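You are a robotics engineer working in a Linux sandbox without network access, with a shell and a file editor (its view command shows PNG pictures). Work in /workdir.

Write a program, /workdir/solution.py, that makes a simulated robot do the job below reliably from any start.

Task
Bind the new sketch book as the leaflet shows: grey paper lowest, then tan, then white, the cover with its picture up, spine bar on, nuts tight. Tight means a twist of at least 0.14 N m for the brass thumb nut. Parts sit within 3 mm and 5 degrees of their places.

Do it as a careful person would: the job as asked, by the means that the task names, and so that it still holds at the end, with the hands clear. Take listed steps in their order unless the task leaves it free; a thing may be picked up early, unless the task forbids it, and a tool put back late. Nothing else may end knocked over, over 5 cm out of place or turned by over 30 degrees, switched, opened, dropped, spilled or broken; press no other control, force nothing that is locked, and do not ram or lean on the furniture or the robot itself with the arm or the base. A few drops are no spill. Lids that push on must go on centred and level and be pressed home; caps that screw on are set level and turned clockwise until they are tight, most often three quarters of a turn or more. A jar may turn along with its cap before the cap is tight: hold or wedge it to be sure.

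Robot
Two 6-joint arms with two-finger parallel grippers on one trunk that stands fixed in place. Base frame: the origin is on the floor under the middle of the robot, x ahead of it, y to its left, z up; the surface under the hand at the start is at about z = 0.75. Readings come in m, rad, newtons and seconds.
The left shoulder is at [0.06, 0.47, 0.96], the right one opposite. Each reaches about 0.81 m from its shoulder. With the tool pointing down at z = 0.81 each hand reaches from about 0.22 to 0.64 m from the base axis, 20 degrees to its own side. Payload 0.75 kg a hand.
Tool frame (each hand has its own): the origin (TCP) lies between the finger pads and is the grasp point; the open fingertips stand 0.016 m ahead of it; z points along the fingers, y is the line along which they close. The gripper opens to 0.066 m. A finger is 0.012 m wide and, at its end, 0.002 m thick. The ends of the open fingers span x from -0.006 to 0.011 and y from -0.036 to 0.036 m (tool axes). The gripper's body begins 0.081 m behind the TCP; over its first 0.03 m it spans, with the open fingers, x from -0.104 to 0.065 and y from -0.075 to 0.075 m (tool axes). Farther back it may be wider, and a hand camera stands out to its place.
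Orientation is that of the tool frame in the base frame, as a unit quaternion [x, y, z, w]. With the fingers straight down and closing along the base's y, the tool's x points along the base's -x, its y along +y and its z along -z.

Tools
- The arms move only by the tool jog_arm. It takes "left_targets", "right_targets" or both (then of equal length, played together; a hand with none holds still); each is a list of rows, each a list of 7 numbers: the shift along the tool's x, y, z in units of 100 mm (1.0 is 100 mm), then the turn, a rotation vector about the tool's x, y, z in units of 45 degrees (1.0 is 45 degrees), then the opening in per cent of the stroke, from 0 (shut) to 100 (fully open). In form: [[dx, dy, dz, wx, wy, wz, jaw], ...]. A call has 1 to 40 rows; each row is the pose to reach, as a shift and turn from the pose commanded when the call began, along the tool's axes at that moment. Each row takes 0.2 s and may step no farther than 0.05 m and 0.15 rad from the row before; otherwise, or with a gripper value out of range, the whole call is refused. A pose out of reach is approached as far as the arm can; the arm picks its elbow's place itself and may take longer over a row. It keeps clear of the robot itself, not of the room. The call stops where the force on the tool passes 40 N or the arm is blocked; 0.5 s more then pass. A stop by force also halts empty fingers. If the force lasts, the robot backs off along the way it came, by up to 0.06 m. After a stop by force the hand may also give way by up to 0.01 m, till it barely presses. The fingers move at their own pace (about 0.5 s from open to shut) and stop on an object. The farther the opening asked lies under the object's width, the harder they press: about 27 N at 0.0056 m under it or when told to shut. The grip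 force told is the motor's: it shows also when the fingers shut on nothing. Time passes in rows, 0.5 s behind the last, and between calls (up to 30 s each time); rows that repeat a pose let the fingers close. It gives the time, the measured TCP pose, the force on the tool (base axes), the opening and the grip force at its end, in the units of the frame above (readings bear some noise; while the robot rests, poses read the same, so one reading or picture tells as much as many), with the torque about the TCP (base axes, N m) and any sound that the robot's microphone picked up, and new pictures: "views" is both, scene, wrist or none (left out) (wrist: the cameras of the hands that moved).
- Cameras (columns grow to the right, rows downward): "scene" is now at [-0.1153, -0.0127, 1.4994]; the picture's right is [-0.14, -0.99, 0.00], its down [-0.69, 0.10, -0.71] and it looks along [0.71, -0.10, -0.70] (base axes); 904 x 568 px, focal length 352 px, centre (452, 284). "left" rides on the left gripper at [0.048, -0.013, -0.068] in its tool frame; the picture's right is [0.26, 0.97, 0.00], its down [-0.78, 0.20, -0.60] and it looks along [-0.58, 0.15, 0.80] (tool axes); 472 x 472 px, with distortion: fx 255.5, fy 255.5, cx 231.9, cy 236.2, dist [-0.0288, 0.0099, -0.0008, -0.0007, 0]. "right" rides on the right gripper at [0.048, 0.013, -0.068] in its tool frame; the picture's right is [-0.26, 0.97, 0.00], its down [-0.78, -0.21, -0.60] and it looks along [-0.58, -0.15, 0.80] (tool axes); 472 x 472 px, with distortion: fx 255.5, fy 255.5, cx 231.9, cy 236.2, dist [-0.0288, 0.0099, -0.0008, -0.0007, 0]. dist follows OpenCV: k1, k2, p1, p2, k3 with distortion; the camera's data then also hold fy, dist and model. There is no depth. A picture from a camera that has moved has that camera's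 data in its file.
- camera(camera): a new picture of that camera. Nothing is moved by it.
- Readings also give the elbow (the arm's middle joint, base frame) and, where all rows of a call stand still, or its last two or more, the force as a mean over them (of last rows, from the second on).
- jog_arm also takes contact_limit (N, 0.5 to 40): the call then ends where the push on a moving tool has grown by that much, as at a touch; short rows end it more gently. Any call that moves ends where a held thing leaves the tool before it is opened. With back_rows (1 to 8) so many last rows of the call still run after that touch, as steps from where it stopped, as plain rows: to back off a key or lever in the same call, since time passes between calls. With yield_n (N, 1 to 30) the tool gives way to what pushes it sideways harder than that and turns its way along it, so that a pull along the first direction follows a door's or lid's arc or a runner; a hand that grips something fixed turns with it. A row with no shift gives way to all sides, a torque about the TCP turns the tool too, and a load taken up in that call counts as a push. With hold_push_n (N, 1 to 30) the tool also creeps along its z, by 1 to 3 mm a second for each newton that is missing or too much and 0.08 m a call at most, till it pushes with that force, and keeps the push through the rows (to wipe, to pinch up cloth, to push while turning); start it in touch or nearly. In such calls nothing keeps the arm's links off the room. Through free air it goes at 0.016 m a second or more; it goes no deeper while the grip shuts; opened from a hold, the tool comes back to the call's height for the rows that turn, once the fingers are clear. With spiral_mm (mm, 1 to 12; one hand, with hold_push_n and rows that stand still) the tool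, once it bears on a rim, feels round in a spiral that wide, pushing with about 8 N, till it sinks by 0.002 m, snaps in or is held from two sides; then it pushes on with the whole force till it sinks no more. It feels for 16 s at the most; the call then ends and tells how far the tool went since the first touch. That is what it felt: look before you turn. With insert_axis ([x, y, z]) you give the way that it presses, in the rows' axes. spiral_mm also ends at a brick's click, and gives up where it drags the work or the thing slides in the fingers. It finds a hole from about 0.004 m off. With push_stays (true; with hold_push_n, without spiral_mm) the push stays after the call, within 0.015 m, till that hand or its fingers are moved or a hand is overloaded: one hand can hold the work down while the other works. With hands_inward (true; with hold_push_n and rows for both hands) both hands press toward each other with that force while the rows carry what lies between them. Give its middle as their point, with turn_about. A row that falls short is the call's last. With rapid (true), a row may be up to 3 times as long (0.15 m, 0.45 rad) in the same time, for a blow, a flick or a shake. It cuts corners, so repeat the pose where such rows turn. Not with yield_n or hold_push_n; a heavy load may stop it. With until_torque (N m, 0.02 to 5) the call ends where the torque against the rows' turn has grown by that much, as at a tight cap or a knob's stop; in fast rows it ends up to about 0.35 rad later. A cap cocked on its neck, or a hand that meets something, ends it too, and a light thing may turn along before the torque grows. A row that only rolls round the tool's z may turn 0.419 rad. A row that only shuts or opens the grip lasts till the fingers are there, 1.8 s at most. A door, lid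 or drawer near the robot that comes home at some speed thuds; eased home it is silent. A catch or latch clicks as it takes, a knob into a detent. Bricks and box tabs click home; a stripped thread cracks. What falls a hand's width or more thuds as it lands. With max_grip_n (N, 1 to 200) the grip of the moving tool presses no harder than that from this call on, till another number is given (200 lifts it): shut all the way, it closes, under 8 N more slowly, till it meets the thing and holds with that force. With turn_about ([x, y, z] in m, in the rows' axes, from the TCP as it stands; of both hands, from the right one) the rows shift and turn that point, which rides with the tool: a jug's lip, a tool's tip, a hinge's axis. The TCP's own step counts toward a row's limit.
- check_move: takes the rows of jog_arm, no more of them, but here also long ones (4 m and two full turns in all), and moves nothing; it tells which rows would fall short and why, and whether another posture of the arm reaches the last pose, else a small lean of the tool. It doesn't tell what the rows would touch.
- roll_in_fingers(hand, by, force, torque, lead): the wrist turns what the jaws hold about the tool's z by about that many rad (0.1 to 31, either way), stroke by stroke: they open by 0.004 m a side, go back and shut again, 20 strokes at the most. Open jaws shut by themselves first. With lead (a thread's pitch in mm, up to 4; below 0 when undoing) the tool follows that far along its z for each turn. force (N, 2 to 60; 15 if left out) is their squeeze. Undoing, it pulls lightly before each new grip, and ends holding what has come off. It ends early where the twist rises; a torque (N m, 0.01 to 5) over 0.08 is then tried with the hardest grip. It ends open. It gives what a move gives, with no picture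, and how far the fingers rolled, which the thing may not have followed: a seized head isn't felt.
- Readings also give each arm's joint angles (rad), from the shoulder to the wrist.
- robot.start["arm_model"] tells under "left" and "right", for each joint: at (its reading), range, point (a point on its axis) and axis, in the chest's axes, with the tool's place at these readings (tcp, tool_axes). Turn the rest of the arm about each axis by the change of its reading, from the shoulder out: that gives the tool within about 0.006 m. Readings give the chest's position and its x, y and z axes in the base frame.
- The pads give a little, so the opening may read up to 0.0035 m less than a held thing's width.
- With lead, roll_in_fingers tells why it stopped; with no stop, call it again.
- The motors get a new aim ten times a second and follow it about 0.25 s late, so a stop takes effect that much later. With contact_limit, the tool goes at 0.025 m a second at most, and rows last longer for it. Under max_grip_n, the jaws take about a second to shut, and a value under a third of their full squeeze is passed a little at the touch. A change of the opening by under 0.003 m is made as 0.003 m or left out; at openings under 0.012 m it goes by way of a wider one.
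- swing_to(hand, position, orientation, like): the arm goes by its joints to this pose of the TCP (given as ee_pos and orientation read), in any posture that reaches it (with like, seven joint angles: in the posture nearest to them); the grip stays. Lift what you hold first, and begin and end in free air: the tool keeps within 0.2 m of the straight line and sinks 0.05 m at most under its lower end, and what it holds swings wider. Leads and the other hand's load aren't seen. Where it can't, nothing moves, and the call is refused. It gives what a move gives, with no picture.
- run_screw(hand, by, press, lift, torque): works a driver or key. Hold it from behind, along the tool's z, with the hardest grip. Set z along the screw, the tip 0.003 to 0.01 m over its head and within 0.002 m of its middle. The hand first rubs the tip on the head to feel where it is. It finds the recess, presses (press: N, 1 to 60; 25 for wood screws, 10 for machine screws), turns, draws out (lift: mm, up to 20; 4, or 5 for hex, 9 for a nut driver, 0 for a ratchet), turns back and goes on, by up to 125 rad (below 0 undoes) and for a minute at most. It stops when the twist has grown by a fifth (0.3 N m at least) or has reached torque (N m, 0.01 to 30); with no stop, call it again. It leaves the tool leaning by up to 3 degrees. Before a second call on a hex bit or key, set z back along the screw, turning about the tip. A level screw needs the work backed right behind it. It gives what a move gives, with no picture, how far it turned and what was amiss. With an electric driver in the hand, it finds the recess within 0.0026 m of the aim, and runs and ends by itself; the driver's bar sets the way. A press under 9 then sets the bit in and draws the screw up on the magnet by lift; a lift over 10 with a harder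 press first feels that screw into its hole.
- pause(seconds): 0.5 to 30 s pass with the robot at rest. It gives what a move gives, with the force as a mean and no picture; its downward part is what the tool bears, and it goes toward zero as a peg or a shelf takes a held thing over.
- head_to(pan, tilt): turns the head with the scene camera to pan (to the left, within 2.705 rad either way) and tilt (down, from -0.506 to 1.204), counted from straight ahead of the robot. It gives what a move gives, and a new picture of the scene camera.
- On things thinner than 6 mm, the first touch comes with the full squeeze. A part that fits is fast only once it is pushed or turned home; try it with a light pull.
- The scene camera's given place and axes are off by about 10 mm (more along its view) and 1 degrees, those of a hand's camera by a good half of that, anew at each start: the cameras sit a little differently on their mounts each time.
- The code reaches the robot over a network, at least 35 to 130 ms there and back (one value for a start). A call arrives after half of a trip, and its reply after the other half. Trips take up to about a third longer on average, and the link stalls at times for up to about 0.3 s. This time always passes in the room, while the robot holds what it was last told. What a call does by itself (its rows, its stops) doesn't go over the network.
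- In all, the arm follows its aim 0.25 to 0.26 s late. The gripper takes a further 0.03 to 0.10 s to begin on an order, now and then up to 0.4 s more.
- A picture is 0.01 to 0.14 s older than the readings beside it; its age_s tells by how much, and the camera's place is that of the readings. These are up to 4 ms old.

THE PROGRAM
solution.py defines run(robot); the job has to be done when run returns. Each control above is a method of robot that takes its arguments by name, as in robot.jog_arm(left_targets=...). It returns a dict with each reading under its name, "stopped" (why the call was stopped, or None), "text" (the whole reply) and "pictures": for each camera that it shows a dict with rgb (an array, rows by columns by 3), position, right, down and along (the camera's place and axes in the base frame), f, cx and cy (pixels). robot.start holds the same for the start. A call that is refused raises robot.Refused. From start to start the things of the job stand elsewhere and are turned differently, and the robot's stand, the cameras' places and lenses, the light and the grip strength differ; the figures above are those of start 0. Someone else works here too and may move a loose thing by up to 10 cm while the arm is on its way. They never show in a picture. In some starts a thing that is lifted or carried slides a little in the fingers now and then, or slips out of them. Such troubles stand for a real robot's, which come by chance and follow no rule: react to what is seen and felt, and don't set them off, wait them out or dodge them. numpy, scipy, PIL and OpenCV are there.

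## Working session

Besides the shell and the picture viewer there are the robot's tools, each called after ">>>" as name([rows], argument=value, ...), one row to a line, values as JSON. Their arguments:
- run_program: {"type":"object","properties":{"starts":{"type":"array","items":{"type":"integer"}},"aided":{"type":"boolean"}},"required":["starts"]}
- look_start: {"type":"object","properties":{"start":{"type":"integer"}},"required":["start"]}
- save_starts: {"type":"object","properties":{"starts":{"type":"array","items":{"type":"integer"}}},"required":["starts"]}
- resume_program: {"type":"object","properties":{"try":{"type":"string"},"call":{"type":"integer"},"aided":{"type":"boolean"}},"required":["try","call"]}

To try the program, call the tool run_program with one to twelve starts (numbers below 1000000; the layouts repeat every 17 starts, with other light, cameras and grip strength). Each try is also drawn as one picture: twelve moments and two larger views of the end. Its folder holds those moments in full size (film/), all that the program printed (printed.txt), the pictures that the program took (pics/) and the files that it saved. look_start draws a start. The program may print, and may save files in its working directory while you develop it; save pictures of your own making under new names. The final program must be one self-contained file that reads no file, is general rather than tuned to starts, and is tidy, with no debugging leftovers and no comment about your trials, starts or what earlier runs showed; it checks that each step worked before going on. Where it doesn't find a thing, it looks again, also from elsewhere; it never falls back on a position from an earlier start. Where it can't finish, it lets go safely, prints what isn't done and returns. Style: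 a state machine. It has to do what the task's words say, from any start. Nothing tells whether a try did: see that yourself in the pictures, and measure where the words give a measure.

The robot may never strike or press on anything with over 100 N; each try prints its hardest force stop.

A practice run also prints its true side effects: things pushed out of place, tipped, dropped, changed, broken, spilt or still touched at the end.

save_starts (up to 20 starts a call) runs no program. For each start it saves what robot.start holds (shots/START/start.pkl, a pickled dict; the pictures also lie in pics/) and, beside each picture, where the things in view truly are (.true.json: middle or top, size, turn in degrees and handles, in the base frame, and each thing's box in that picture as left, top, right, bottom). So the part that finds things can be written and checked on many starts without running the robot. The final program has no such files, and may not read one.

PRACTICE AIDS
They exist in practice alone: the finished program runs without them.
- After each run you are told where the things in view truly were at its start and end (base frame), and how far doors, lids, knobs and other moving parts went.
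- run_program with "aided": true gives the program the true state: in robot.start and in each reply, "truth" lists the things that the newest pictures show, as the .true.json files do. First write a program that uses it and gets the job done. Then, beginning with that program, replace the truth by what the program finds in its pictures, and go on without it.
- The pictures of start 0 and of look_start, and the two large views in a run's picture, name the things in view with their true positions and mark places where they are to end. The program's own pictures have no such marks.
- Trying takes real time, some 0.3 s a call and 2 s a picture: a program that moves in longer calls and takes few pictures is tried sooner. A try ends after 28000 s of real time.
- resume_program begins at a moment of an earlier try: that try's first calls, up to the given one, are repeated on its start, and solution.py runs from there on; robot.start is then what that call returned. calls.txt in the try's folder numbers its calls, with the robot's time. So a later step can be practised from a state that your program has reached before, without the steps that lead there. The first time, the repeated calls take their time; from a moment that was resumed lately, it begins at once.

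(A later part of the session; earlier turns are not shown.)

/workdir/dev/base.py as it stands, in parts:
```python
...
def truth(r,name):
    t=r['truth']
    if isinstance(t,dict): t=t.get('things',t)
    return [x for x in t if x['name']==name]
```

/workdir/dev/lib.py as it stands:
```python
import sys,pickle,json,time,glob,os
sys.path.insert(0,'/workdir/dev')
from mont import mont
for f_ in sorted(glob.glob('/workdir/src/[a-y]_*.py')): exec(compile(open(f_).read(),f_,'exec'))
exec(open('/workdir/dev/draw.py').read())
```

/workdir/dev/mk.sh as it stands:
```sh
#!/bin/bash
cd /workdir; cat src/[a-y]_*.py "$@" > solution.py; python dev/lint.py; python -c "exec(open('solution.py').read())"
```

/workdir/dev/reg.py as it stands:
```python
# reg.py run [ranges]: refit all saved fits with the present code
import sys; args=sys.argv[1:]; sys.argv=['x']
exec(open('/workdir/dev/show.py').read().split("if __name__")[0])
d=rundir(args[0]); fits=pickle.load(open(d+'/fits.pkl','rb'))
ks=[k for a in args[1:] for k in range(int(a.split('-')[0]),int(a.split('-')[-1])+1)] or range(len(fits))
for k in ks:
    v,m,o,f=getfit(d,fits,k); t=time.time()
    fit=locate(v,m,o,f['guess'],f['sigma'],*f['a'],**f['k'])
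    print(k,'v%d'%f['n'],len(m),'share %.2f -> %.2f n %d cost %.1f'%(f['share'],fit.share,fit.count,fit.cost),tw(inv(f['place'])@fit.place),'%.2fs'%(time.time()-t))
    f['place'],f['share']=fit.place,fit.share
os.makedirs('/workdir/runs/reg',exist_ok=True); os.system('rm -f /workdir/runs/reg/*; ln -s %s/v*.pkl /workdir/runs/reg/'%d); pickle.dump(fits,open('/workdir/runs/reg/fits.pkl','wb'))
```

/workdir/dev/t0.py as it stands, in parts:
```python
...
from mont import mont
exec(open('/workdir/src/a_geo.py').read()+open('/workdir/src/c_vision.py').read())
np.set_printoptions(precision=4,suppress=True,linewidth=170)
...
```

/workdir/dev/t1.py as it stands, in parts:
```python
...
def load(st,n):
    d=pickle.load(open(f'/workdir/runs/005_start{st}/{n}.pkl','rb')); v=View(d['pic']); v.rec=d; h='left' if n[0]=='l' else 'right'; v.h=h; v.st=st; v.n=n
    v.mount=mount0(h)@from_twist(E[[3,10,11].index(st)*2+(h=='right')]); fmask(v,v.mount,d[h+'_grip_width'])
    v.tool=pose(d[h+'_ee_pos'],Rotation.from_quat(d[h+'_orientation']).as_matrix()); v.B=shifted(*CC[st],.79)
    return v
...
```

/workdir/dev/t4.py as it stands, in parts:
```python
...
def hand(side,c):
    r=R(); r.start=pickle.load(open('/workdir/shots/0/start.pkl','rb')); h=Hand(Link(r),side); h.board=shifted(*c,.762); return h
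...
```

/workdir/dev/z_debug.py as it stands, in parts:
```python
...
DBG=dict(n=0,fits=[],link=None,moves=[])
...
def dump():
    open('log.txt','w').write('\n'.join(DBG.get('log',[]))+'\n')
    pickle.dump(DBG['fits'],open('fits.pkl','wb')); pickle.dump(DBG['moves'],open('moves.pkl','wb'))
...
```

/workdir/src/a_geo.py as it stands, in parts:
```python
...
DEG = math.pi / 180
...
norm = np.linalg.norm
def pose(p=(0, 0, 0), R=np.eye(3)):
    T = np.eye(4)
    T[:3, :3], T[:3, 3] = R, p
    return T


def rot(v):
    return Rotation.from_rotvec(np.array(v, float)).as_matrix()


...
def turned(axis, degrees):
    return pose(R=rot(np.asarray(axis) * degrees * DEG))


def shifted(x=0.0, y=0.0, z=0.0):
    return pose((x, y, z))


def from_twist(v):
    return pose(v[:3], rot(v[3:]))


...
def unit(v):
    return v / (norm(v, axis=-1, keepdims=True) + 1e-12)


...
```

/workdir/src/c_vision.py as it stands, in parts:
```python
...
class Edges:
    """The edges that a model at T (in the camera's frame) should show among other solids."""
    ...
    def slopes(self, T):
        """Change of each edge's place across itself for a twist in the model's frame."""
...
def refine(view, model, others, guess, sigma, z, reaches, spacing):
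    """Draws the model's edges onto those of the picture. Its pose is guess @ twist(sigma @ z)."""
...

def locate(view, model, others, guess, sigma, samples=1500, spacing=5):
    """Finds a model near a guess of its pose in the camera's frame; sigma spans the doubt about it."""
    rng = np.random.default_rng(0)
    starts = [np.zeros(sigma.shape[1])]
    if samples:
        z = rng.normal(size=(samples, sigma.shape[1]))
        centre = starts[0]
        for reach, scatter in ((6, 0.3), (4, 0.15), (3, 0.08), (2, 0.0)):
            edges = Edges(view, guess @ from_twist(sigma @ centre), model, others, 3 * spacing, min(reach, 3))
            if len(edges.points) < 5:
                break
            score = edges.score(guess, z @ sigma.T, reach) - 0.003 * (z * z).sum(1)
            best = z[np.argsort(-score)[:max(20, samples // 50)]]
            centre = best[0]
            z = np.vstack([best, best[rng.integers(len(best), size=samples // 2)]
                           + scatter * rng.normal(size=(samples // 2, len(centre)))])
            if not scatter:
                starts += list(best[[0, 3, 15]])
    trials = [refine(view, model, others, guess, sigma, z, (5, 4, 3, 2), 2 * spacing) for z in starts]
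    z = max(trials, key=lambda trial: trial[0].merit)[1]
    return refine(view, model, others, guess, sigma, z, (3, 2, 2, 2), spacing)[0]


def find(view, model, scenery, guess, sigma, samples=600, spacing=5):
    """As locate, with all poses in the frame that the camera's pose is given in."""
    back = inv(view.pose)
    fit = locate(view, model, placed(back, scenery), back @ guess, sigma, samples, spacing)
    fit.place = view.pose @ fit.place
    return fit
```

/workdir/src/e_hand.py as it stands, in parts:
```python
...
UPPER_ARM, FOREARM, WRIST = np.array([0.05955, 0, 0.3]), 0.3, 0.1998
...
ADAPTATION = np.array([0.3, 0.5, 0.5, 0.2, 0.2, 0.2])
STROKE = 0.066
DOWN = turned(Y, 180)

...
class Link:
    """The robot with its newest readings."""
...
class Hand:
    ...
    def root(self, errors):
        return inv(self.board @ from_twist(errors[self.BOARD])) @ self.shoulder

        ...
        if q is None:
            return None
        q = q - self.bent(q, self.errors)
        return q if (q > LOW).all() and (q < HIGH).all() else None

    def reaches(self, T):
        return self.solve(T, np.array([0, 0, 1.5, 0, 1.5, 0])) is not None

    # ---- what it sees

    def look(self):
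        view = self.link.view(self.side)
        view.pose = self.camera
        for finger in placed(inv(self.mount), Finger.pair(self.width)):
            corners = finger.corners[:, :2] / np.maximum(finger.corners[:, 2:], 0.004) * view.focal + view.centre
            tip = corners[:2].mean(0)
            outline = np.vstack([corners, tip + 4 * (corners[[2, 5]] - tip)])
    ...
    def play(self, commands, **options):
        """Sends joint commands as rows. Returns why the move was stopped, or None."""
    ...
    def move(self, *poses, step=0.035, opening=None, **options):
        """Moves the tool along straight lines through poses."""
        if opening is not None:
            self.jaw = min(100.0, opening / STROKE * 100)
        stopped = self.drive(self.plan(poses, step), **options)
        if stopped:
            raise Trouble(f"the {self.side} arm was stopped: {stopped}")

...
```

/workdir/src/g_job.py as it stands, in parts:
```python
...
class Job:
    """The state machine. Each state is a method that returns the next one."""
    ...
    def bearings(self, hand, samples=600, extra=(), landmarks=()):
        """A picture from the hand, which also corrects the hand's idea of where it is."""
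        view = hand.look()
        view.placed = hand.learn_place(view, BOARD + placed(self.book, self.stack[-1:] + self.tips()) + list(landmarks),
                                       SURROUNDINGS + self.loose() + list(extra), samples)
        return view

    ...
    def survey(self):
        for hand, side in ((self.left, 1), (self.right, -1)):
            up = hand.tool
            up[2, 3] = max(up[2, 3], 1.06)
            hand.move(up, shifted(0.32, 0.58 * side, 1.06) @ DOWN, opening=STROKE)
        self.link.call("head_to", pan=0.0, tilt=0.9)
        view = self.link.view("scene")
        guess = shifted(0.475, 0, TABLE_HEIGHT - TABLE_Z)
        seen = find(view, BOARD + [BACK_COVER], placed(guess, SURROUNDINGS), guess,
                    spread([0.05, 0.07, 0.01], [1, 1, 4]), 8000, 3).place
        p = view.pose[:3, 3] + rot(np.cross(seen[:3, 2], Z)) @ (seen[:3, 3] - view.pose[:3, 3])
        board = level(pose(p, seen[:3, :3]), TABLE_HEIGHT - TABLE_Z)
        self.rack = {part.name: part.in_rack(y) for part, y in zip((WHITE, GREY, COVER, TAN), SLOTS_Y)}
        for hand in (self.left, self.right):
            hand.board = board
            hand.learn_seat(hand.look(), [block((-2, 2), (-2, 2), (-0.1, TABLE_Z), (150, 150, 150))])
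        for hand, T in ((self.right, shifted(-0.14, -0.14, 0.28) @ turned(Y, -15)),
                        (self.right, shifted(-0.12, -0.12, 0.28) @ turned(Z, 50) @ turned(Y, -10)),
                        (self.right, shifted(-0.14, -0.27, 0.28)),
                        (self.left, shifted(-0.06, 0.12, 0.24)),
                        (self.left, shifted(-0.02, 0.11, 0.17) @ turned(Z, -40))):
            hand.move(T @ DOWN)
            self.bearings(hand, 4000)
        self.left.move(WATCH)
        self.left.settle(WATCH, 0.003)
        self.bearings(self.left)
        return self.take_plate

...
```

```bash
cd /workdir && python - <<'E'
p='src/c_vision.py'; s=open(p).read()
old=s[s.index("def locate(view"):s.index("def find(view")]
new='''def distinct(z, count, apart):
    """The first few of ranked hypotheses that differ from each other."""
    chosen = []
    while len(z) and len(chosen) < count:
        chosen.append(z[0])
        z = z[norm((z - z[0]) @ apart.T, axis=1) > 1]
    return np.array(chosen)


def locate(view, model, others, guess, sigma, samples=1500, spacing=5):
    """Finds a model near a guess of its pose in the camera's frame; sigma spans the doubt about it."""
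    rng = np.random.default_rng(0)
    best = np.zeros((1, sigma.shape[1]))
    starts = list(best)
    if samples:
        z = 1.2 * rng.normal(size=(samples, sigma.shape[1]))
        for reach, scatter in ((6, 0.3), (4, 0.15), (3, 0.08), (2, 0.0)):
            T = guess @ from_twist(sigma @ best[0] * (reach < 4))
            edges = Edges(view, T, model, others, 3 * spacing, min(reach, 3))
            if len(edges.points) < 5:
                break
            score = edges.score(guess, z @ sigma.T, reach) - 0.003 * (z * z).sum(1)
            pixels = np.linalg.qr(edges.slopes(T) @ sigma / math.sqrt(len(edges.points)), mode="r")
            best = distinct(z[np.argsort(-score)], max(10, samples // 200) if scatter else 4, pixels / max(reach, 3))
            z = np.vstack([best, best[rng.integers(len(best), size=samples // 2)]
                           + scatter * rng.normal(size=(samples // 2, sigma.shape[1]))])
        starts += list(best[:4])
    trials = [refine(view, model, others, guess, sigma, z, (5, 4, 3, 2), 2 * spacing) for z in starts]
    z = max(trials, key=lambda trial: trial[0].merit)[1]
    return refine(view, model, others, guess, sigma, z, (3, 2, 2, 2), spacing)[0]


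'''
s=s.replace(old,new)
open(p,'w').write(s)
E
python dev/reg.py 013_start3; python dev/reg.py 013_start2 | awk '{d=$7-$5; if (d>0.05||d<-0.05) print}'
python - <<'E'
import json,glob
for s in range(17):
    seen={}
    for f in glob.glob('/workdir/shots/%d/pics/*.true.json'%s):
        t=json.load(open(f)); 
        for x in t['things']:
            m=x.get('middle') or x.get('middle_m') or x
            if 'nut' in x['name'] or 'back' in x['name']: seen[tuple(m)]=x['name']
    c=[k for k,v in seen.items() if 'back' in v][0]
    print(s,c[:2],[(round(k[0]-c[0],3),round(k[1]-c[1],3),round(k[2]-0.762,3)) for k,v in seen.items() if 'nut' in v])
print(x)
E
```

```text
0 v1 8 share 0.74 -> 0.83 n 246 cost 2.6 [1.2 0.3 -1.6 mm 0.0 -0.3 -0.1 deg] 0.78s
1 v2 2 share 1.00 -> 1.00 n 118 cost 1.8 [-0.0 -0.0 0.0 mm -0.0 -0.0 -0.0 deg] 0.11s
2 v3 2 share 1.00 -> 1.00 n 118 cost 2.7 [-0.0 0.0 -0.0 mm 0.0 0.0 0.0 deg] 0.10s
3 v4 11 share 0.85 -> 0.84 n 192 cost 1.7 [-0.1 -0.0 -0.0 mm -0.0 0.0 0.0 deg] 0.32s
4 v5 11 share 0.82 -> 0.83 n 196 cost 0.3 [-0.0 -0.1 0.0 mm -0.0 0.0 0.0 deg] 0.31s
5 v6 11 share 0.93 -> 0.93 n 174 cost 1.0 [0.0 -0.1 -0.1 mm -0.0 0.0 -0.0 deg] 0.24s
6 v7 11 share 0.89 -> 0.89 n 410 cost 0.6 [0.0 -0.0 -0.0 mm -0.0 -0.0 -0.0 deg] 0.45s
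7 v8 11 share 0.77 -> 0.77 n 248 cost 0.9 [-0.0 -0.0 0.0 mm -0.0 0.0 0.0 deg] 0.40s
8 v9 11 share 0.90 -> 0.90 n 228 cost 3.1 [-0.0 -0.0 0.0 mm -0.0 0.0 0.0 deg] 0.25s
9 v10 15 share 0.81 -> 0.81 n 98 cost 0.4 [-0.0 0.0 0.0 mm -0.0 0.0 0.0 deg] 0.28s
10 v10 1 share 1.00 -> 1.00 n 89 cost 0.3 [-0.0 0.0 0.0 mm -0.0 0.0 -0.0 deg] 0.09s
11 v11 11 share 0.87 -> 0.86 n 292 cost 1.6 [-0.1 -0.0 -0.0 mm -0.0 0.0 0.0 deg] 0.18s
12 v11 4 share 0.80 -> 0.80 n 96 cost 0.0 [0.0 0.0 0.0 mm -0.0 -0.0 0.0 deg] 0.11s
13 v12 11 share 0.82 -> 0.82 n 267 cost 0.1 [-0.0 -0.0 0.0 mm -0.0 -0.0 -0.0 deg] 0.07s
14 v12 1 share 0.43 -> 0.83 n 135 cost 8.3 [-47.0 -0.0 -0.1 mm -0.0 0.0 0.0 deg] 0.40sTraceback (most recent call last):
  File "<stdin>", line 9, in <module>
IndexError: list index out of range
```

```bash
cd /workdir && ls shots/3 shots/3/pics; python - <<'E'
import json,glob,pickle
pos={}
for s in range(17):
    seen={}
    for f in glob.glob('/workdir/shots/%d/**/*.true.json'%s,recursive=True):
        t=json.load(open(f))
        if s==0 and not seen: print(str(t)[:500])
        for x in (t['things'] if 'things' in t else list(t.values())[0]):
            m=[v for k,v in x.items() if 'middle' in k or k=='at'][0]
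            if 'nut' in x['name'] or 'back' in x['name']: seen[tuple(m)]=x['name']
    c=[k for k,v in seen.items() if 'back' in v][0]
    print(s,c[:2],[(round(k[0]-c[0],3),round(k[1]-c[1],3),round(k[2]-0.762,3)) for k,v in seen.items() if 'nut' in v])
E
```

```text
shots/3:
pics
start.pkl

shots/3/pics:
000_left.json
000_left.png
000_left.true.json
000_right.json
000_right.png
000_right.true.json
000_scene.json
000_scene.png
000_scene.true.json
{'time_s': 0.0, 'things': [{'name': 'back cover with posts', 'centre': [0.475, -0.045, 0.804], 'size': [0.19, 0.135, 0.036], 'yaw': -90.0, 'tilt': 0, 'foot_top_z': [0.786, 0.822], 'box': [403, 298, 481, 344]}, {'name': 'grey paper block', 'centre': [0.465, -0.295, 0.86], 'size': [0.186, 0.131, 0.005], 'yaw': 161.0, 'tilt': 90, 'foot_top_z': [0.767, 0.953], 'box': [530, 249, 556, 337]}, {'name': 'tan paper block', 'centre': [0.465, -0.385, 0.86], 'size': [0.186, 0.131, 0.005], 'yaw': 139.0, 'tiltTraceback (most recent call last):
  File "<stdin>", line 9, in <module>
IndexError: list index out of range
```

```bash
cd /workdir && python - <<'E'
import json,glob,pickle
for s in range(17):
    seen={}
    for f in glob.glob('/workdir/shots/%d/**/*.true.json'%s,recursive=True):
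        for x in json.load(open(f))['things']:
            if 'nut' in x['name'] or 'back' in x['name']: seen[tuple(x['centre'])]=x
    c=[k for k,v in seen.items() if 'back' in v['name']][0]
    print(s,c[:2],[(round(k[0]-c[0],3),round(k[1]-c[1],3),round(k[2]-0.762,3),v['tilt']) for k,v in seen.items() if 'nut' in v['name']])
print([v for v in seen.values() if 'nut' in v['name']][0])
E
python dev/show.py 013_start2 3 1.3 v7 v8 v9
```

```text
0 (0.475, -0.045) [(0.068, 0.271, 0.007, 0), (0.027, 0.121, 0.007, 0), (-0.158, 0.314, 0.007, 0)]
1 (0.425, -0.045) [(-0.038, 0.274, 0.007, 0), (-0.142, 0.269, 0.007, 0), (0.088, 0.141, 0.007, 0)]
2 (0.525, 0.005) [(0.035, 0.347, -0.006, 180), (0.139, 0.222, 0.007, 0), (-0.117, 0.147, 0.007, 0)]
3 (0.475, 0.055) [(-0.125, 0.279, 0.007, 0), (-0.133, 0.163, 0.007, 0), (-0.164, 0.256, 0.007, 0)]
4 (0.475, 0.005) [(-0.179, 0.122, -0.003, 40), (0.077, 0.376, -0.006, 0), (-0.016, 0.347, -0.006, 180)]
5 (0.475, 0.055) [(-0.012, 0.381, -0.006, 0), (-0.154, 0.351, -0.006, 0), (0.16, 0.257, 0.007, 0)]
6 (0.425, -0.095) [(-0.126, 0.12, 0.007, 0), (-0.052, 0.218, 0.007, 0), (-0.003, 0.388, -0.006, 0)]
7 (0.475, 0.055) [(-0.141, 0.298, 0.007, 0), (-0.12, 0.12, 0.007, 0), (-0.135, 0.232, 0.007, 0)]
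8 (0.475, 0.005) [(-0.059, 0.309, 0.007, 0), (-0.141, 0.077, 0.007, 0), (0.106, 0.271, 0.007, 0)]
9 (0.425, -0.045) [(0.094, 0.303, 0.007, 0), (0.104, 0.076, 0.007, 0), (-0.09, 0.103, 0.007, 0)]
10 (0.425, 0.005) [(-0.094, 0.31, 0.007, 0), (0.065, 0.359, -0.006, 0), (0.132, 0.272, 0.007, 0)]
11 (0.425, 0.055) [(-0.072, 0.304, 0.007, 0), (0.072, 0.137, 0.007, 0), (0.031, 0.303, 0.007, 0)]
12 (0.475, 0.055) [(0.053, 0.297, 0.007, 0), (-0.167, 0.122, 0.007, 0), (0.037, 0.223, 0.007, 0)]
13 (0.475, 0.055) [(0.021, 0.22, 0.007, 0), (0.116, 0.053, 0.007, 0), (0.08, 0.135, 0.007, 0)]
14 (0.475, 0.055) [(-0.184, 0.249, -0.002, 85), (0.101, 0.103, 0.007, 0), (0.157, 0.248, 0.007, 0)]
15 (0.425, -0.095) [(-0.026, 0.288, 0.007, 0), (0.123, 0.287, 0.007, 0), (-0.154, 0.121, 0.007, 0)]
16 (0.425, 0.005) [(-0.039, 0.258, 0.007, 0), (0.119, 0.101, 0.007, 0), (-0.103, 0.264, 0.007, 0)]
{'name': 'brass thumb nut', 'centre': [0.386, 0.263, 0.769], 'size': [0.021, 0.021, 0.012], 'yaw': 30.0, 'tilt': 0, 'foot_top_z': [0.762, 0.775], 'box': [291, 126, 310, 146]}
```

View /workdir/v/a.png

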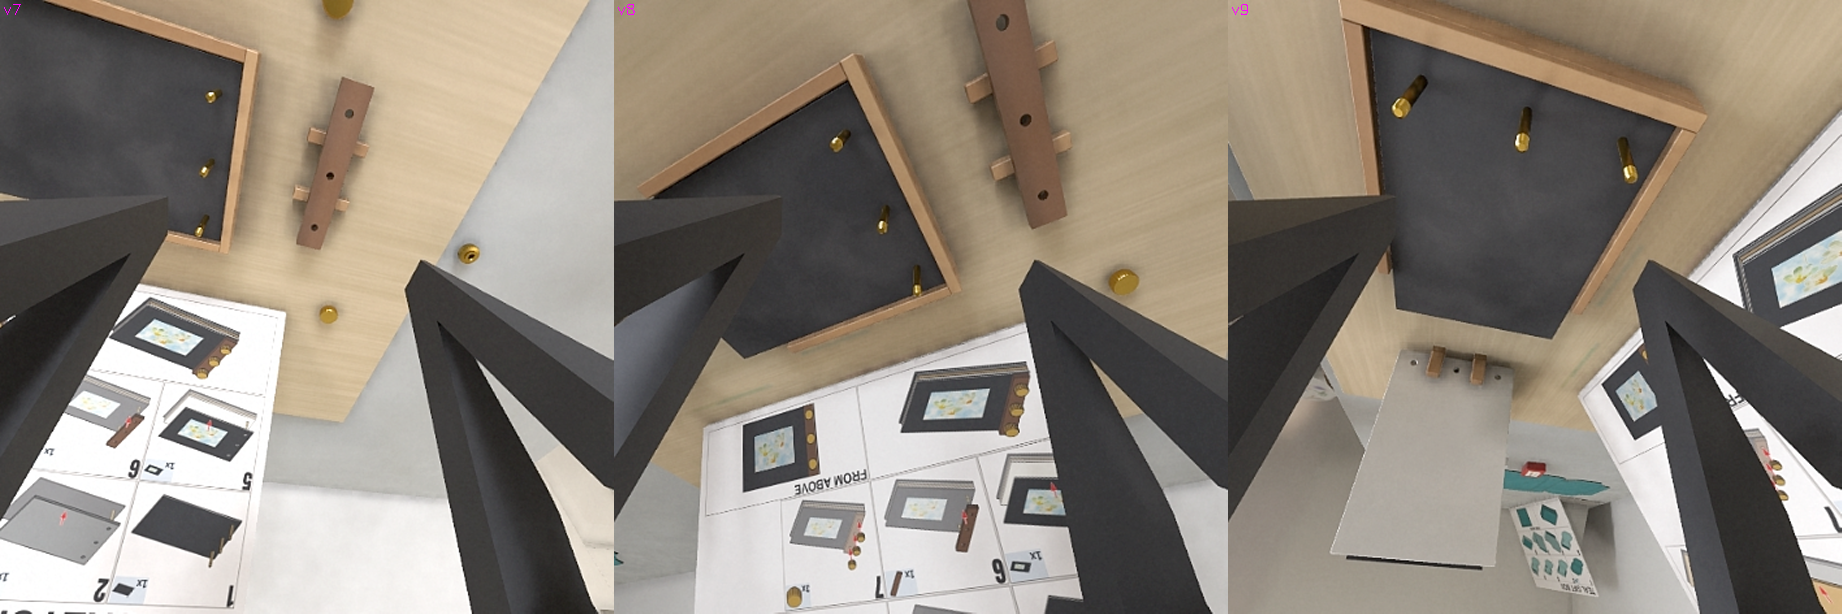

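```bash
cd /workdir && python - <<'E'
p='src/e_hand.py'; s=open(p).read()
old=s[s.index("    def reaches(self"):s.index("    # ---- what it sees")]
new='''    def stretch(self, T):
        """How far the wrist is from the shoulder with the tool at T."""
        return norm(T[:3, 3] - T[:3, 2] * WRIST - self.root(self.errors)[:3, 3])

    def within_reach(self, T):
        """The pose T, leaning back towards the shoulder as far as the arm needs."""
        axis = unit(np.cross(T[:3, 3] - self.root(self.errors)[:3, 3], Z))
        leaning = (pose(T[:3, 3], rot(axis * degrees * DEG) @ T[:3, :3]) for degrees in range(45))
        return next((U for U in leaning if self.stretch(U) < REACH), T)

'''
s=s.replace(old,new)
s=s.replace("STROKE = 0.066\n","REACH = 0.588      # from the shoulder to the wrist, short of the stretched arm\nSTROKE = 0.066\n")
open(p,'w').write(s)
p='src/g_job.py'; s=open(p).read()
s=s.replace('''                        (self.left, shifted(-0.06, 0.12, 0.24)),
                        (self.left, shifted(-0.02, 0.11, 0.17) @ turned(Z, -40))):
            hand.move(T @ DOWN)''','''                        (self.left, shifted(-0.13, 0.20, 0.22)),
                        (self.left, shifted(0, 0.22, 0.22)),
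                        (self.left, shifted(-0.02, 0.11, 0.15) @ turned(Z, -40))):
            hand.move(hand.within_reach(T @ DOWN))''')
open(p,'w').write(s)
E
cat > dev/e6.py <<'E'
def run(robot):
    job=Job(robot); DBG['link']=job.link; log=[]; nuts={}; truth={}
    call=Link.call
    def c2(self,name,**kw):
        r=call(self,name,**kw)
        for x in r.get('truth') or []:
            if 'nut' in x['name']: nuts[tuple(np.round(x['centre'],2))]=x
            truth[x['name']]=x
        return r
    Link.call=c2
    try:
        job.survey(); h=job.left
        c=np.array(truth['back cover with posts']['centre']); c[2]=0.762
        for x in list(nuts.values()):
            p=np.array(x['centre'])-c
            sh=h.root(h.errors)[:3,3]; hd=math.atan2(p[1]-sh[1],p[0]-sh[0])/DEG
            for z,turn in ((0.10,0),(0.05,0),(0.05,-50)):
                h.move(h.within_reach(shifted(p[0],p[1],p[2]+z)@turned(Z,hd+turn)@DOWN))
                v=job.bearings(h); log.append(dict(n=v.n,p=p,tilt=x['tilt'],yaw=x['yaw'],pose=v.pose,placed=v.placed,z=z))
            h.move(h.within_reach(shifted(p[0],p[1],0.13)@turned(Z,hd)@DOWN))
        h.move(shifted(-0.06,0.15,0.13)@turned(Z,-45)@DOWN); sweep=[]
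        for a in (0,-40,-40,-40,40,40,40,40,40):
            h.play([h.command+np.r_[0,0,0,0,0,a*DEG]]); v=job.bearings(h); sweep.append((v.n,v.placed,v.pose,h.angles,h.mount))
        pickle.dump((log,sweep,truth,c),open('nuts.pkl','wb'))
    except Trouble as t: print('TROUBLE',t)
    finally: dump()
E
dev/mk.sh dev/z_debug.py dev/e6.py
```

```text
(no output)
```

>>> run_program(starts=[2,4,6,9,14,0], aided=true)

```text
start 2: the program ran to its end; ended at 72 s after 60 calls; force stops 0; side effects: none; picture: runs/016_start2/film.png
truly, at the start (base frame, m): back cover with posts middle [0.525, 0.005, 0.804], turned -90.0 degrees; grey paper block middle [0.515, -0.245, 0.86], turned 165.0 degrees; tan paper block middle [0.515, -0.335, 0.86], turned 140.0 degrees; white paper block middle [0.515, -0.2, 0.86], turned 149.0 degrees; front cover with daisies middle [0.515, -0.288, 0.863], turned 90.0 degrees; spine bar middle [0.515, 0.18, 0.776], turned -90.0 degrees; brass thumb nut middle [0.56, 0.352, 0.756], turned 87.0 degrees; brass thumb nut middle [0.664, 0.227, 0.769], turned 48.0 degrees; brass thumb nut middle [0.408, 0.152, 0.769], turned 110.0 degrees; binding drawing board middle [0.615, -0.03, 0.773], turned -90.0 degrees; daisy card set middle [0.64, -0.707, 0.759], turned -93.0 degrees
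truly, at the end (base frame, m): back cover with posts middle [0.525, 0.005, 0.804], turned -90.0 degrees; grey paper block middle [0.515, -0.245, 0.86], turned 165.0 degrees; tan paper block middle [0.515, -0.335, 0.86], turned 140.0 degrees; white paper block middle [0.515, -0.2, 0.86], turned 149.0 degrees; front cover with daisies middle [0.515, -0.288, 0.863], turned 90.0 degrees; spine bar middle [0.515, 0.18, 0.776], turned -90.0 degrees; brass thumb nut middle [0.62, 0.37, 0.756], turned 98.0 degrees; brass thumb nut middle [0.408, 0.152, 0.769], turned 110.0 degrees; binding drawing board middle [0.615, -0.03, 0.773], turned -90.0 degrees; leaflet middle [0.772, -0.03, 0.895], turned -90.0 degrees

start 4: the program ran to its end; ended at 76 s after 61 calls; force stops 0; side effects: none; picture: runs/016_start4/film.png
truly, at the start (base frame, m): back cover with posts middle [0.475, 0.005, 0.804], turned -90.0 degrees; grey paper block middle [0.465, -0.245, 0.86], turned -122.0 degrees; tan paper block middle [0.465, -0.335, 0.86], turned -113.0 degrees; white paper block middle [0.465, -0.2, 0.86], turned -116.0 degrees; front cover with daisies middle [0.465, -0.288, 0.863], turned 90.0 degrees; spine bar middle [0.465, 0.18, 0.776], turned -90.0 degrees; brass thumb nut middle [0.296, 0.127, 0.759], turned -132.0 degrees; brass thumb nut middle [0.552, 0.381, 0.756], turned -78.0 degrees; brass thumb nut middle [0.459, 0.352, 0.756], turned 2.0 degrees; daisy card set middle [0.59, -0.707, 0.759], turned -93.0 degrees; red paint tin middle [0.69, -0.707, 0.76], turned -87.0 degrees
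truly, at the end (base frame, m): back cover with posts middle [0.475, 0.005, 0.804], turned -90.0 degrees; grey paper block middle [0.465, -0.245, 0.86], turned -122.0 degrees; tan paper block middle [0.465, -0.335, 0.86], turned -113.0 degrees; white paper block middle [0.465, -0.2, 0.86], turned -116.0 degrees; front cover with daisies middle [0.465, -0.288, 0.863], turned 90.0 degrees; spine bar middle [0.465, 0.18, 0.776], turned -90.0 degrees; brass thumb nut middle [0.296, 0.127, 0.759], turned -132.0 degrees; brass thumb nut middle [0.552, 0.381, 0.756], turned -78.0 degrees; brass thumb nut middle [0.459, 0.352, 0.756], turned 2.0 degrees; binding drawing board middle [0.565, -0.03, 0.773], turned -90.0 degrees; leaflet middle [0.722, -0.03, 0.895], turned -90.0 degrees

start 6: the program ran to its end; ended at 70 s after 60 calls; force stops 0; side effects: none; picture: runs/016_start6/film.png
truly, at the start (base frame, m): back cover with posts middle [0.425, -0.095, 0.804], turned -90.0 degrees; grey paper block middle [0.415, -0.345, 0.86], turned 167.0 degrees; tan paper block middle [0.415, -0.435, 0.86], turned 143.0 degrees; white paper block middle [0.415, -0.3, 0.86], turned 152.0 degrees; front cover with daisies middle [0.415, -0.388, 0.863], turned 90.0 degrees; spine bar middle [0.415, 0.08, 0.776], turned -90.0 degrees; brass thumb nut middle [0.299, 0.025, 0.769], turned -146.0 degrees; brass thumb nut middle [0.373, 0.123, 0.769], turned 121.0 degrees; brass thumb nut middle [0.422, 0.293, 0.756], turned 125.0 degrees; binding drawing board middle [0.515, -0.13, 0.773], turned -90.0 degrees; leaflet middle [0.672, -0.13, 0.895], turned -90.0 degrees
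truly, at the end (base frame, m): back cover with posts middle [0.425, -0.095, 0.804], turned -90.0 degrees; grey paper block middle [0.415, -0.345, 0.86], turned 167.0 degrees; tan paper block middle [0.415, -0.435, 0.86], turned 143.0 degrees; white paper block middle [0.415, -0.3, 0.86], turned 152.0 degrees; front cover with daisies middle [0.415, -0.388, 0.863], turned 90.0 degrees; spine bar middle [0.415, 0.08, 0.776], turned -90.0 degrees; brass thumb nut middle [0.299, 0.025, 0.769], turned -146.0 degrees; brass thumb nut middle [0.373, 0.123, 0.769], turned 121.0 degrees; brass thumb nut middle [0.422, 0.293, 0.756], turned 125.0 degrees; binding drawing board middle [0.515, -0.13, 0.773], turned -90.0 degrees; leaflet middle [0.672, -0.13, 0.895], turned -90.0 degrees

start 9: the program ran to its end; ended at 73 s after 60 calls; force stops 0; side effects: none; picture: runs/016_start9/film.png
truly, at the start (base frame, m): back cover with posts middle [0.425, -0.045, 0.804], turned -90.0 degrees; grey paper block middle [0.415, -0.295, 0.86], turned 163.0 degrees; tan paper block middle [0.415, -0.385, 0.86], turned 139.0 degrees; white paper block middle [0.415, -0.25, 0.86], turned 147.0 degrees; front cover with daisies middle [0.415, -0.338, 0.863], turned 90.0 degrees; spine bar middle [0.415, 0.13, 0.776], turned -90.0 degrees; brass thumb nut middle [0.519, 0.258, 0.769], turned 148.0 degrees; brass thumb nut middle [0.529, 0.031, 0.769], turned -48.0 degrees; brass thumb nut middle [0.335, 0.058, 0.769], turned 4.0 degrees; binding drawing board middle [0.515, -0.08, 0.773], turned -90.0 degrees; leaflet middle [0.672, -0.08, 0.895], turned -90.0 degrees
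truly, at the end (base frame, m): back cover with posts middle [0.425, -0.045, 0.804], turned -90.0 degrees; grey paper block middle [0.415, -0.295, 0.86], turned -153.0 degrees; tan paper block middle [0.415, -0.385, 0.86], turned -153.0 degrees; white paper block middle [0.415, -0.25, 0.86], turned -153.0 degrees; front cover with daisies middle [0.415, -0.338, 0.863], turned 90.0 degrees; spine bar middle [0.415, 0.13, 0.776], turned -90.0 degrees; brass thumb nut middle [0.425, 0.231, 0.769], turned 149.0 degrees; brass thumb nut middle [0.529, 0.031, 0.769], turned -48.0 degrees; brass thumb nut middle [0.335, 0.058, 0.769], turned 4.0 degrees; binding drawing board middle [0.515, -0.08, 0.773], turned -90.0 degrees; leaflet middle [0.672, -0.08, 0.895], turned -90.0 degrees

start 14: the program ran to its end; ended at 76 s after 60 calls; force stops 0; side effects: none; picture: runs/016_start14/film.png
truly, at the start (base frame, m): back cover with posts middle [0.475, 0.055, 0.804], turned -90.0 degrees; grey paper block middle [0.465, -0.195, 0.86], turned 163.0 degrees; tan paper block middle [0.465, -0.285, 0.86], turned 136.0 degrees; white paper block middle [0.465, -0.15, 0.86], turned 146.0 degrees; front cover with daisies middle [0.465, -0.238, 0.863], turned 90.0 degrees; spine bar middle [0.465, 0.23, 0.776], turned -90.0 degrees; brass thumb nut middle [0.291, 0.304, 0.76], turned 79.0 degrees; brass thumb nut middle [0.576, 0.158, 0.769], turned 20.0 degrees; brass thumb nut middle [0.632, 0.303, 0.769], turned -171.0 degrees; daisy card set middle [0.59, -0.657, 0.759], turned -93.0 degrees; binding drawing board middle [0.565, 0.02, 0.773], turned -90.0 degrees
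truly, at the end (base frame, m): back cover with posts middle [0.475, 0.055, 0.804], turned -90.0 degrees; grey paper block middle [0.465, -0.195, 0.86], turned -149.0 degrees; tan paper block middle [0.465, -0.285, 0.86], turned -149.0 degrees; white paper block middle [0.465, -0.15, 0.86], turned -149.0 degrees; front cover with daisies middle [0.465, -0.238, 0.863], turned 90.0 degrees; spine bar middle [0.465, 0.23, 0.776], turned -90.0 degrees; brass thumb nut middle [0.291, 0.304, 0.76], turned 79.0 degrees; brass thumb nut middle [0.576, 0.158, 0.769], turned 20.0 degrees; binding drawing board middle [0.565, 0.02, 0.773], turned -90.0 degrees; leaflet middle [0.722, 0.02, 0.895], turned -90.0 degrees

start 0: the program ran to its end; ended at 73 s after 61 calls; force stops 0; side effects: none; picture: runs/016_start0/film.png
truly, at the start (base frame, m): back cover with posts middle [0.475, -0.045, 0.804], turned -90.0 degrees; grey paper block middle [0.465, -0.295, 0.86], turned 161.0 degrees; tan paper block middle [0.465, -0.385, 0.86], turned 139.0 degrees; white paper block middle [0.465, -0.25, 0.86], turned 147.0 degrees; front cover with daisies middle [0.465, -0.338, 0.863], turned 90.0 degrees; spine bar middle [0.465, 0.13, 0.776], turned -90.0 degrees; brass thumb nut middle [0.543, 0.226, 0.769], turned 48.0 degrees; brass thumb nut middle [0.502, 0.076, 0.769], turned -131.0 degrees; brass thumb nut middle [0.317, 0.269, 0.769], turned 124.0 degrees; binding drawing board middle [0.565, -0.08, 0.773], turned -90.0 degrees; leaflet middle [0.722, -0.08, 0.895], turned -90.0 degrees
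truly, at the end (base frame, m): back cover with posts middle [0.475, -0.045, 0.804], turned -90.0 degrees; grey paper block middle [0.465, -0.295, 0.86], turned 161.0 degrees; tan paper block middle [0.465, -0.385, 0.86], turned 139.0 degrees; white paper block middle [0.465, -0.25, 0.86], turned 147.0 degrees; front cover with daisies middle [0.465, -0.338, 0.863], turned 90.0 degrees; spine bar middle [0.465, 0.13, 0.776], turned -90.0 degrees; brass thumb nut middle [0.543, 0.226, 0.769], turned 48.0 degrees; brass thumb nut middle [0.502, 0.076, 0.769], turned -131.0 degrees; brass thumb nut middle [0.317, 0.269, 0.769], turned 124.0 degrees; binding drawing board middle [0.565, -0.08, 0.773], turned -90.0 degrees; leaflet middle [0.722, -0.08, 0.895], turned -90.0 degrees
```

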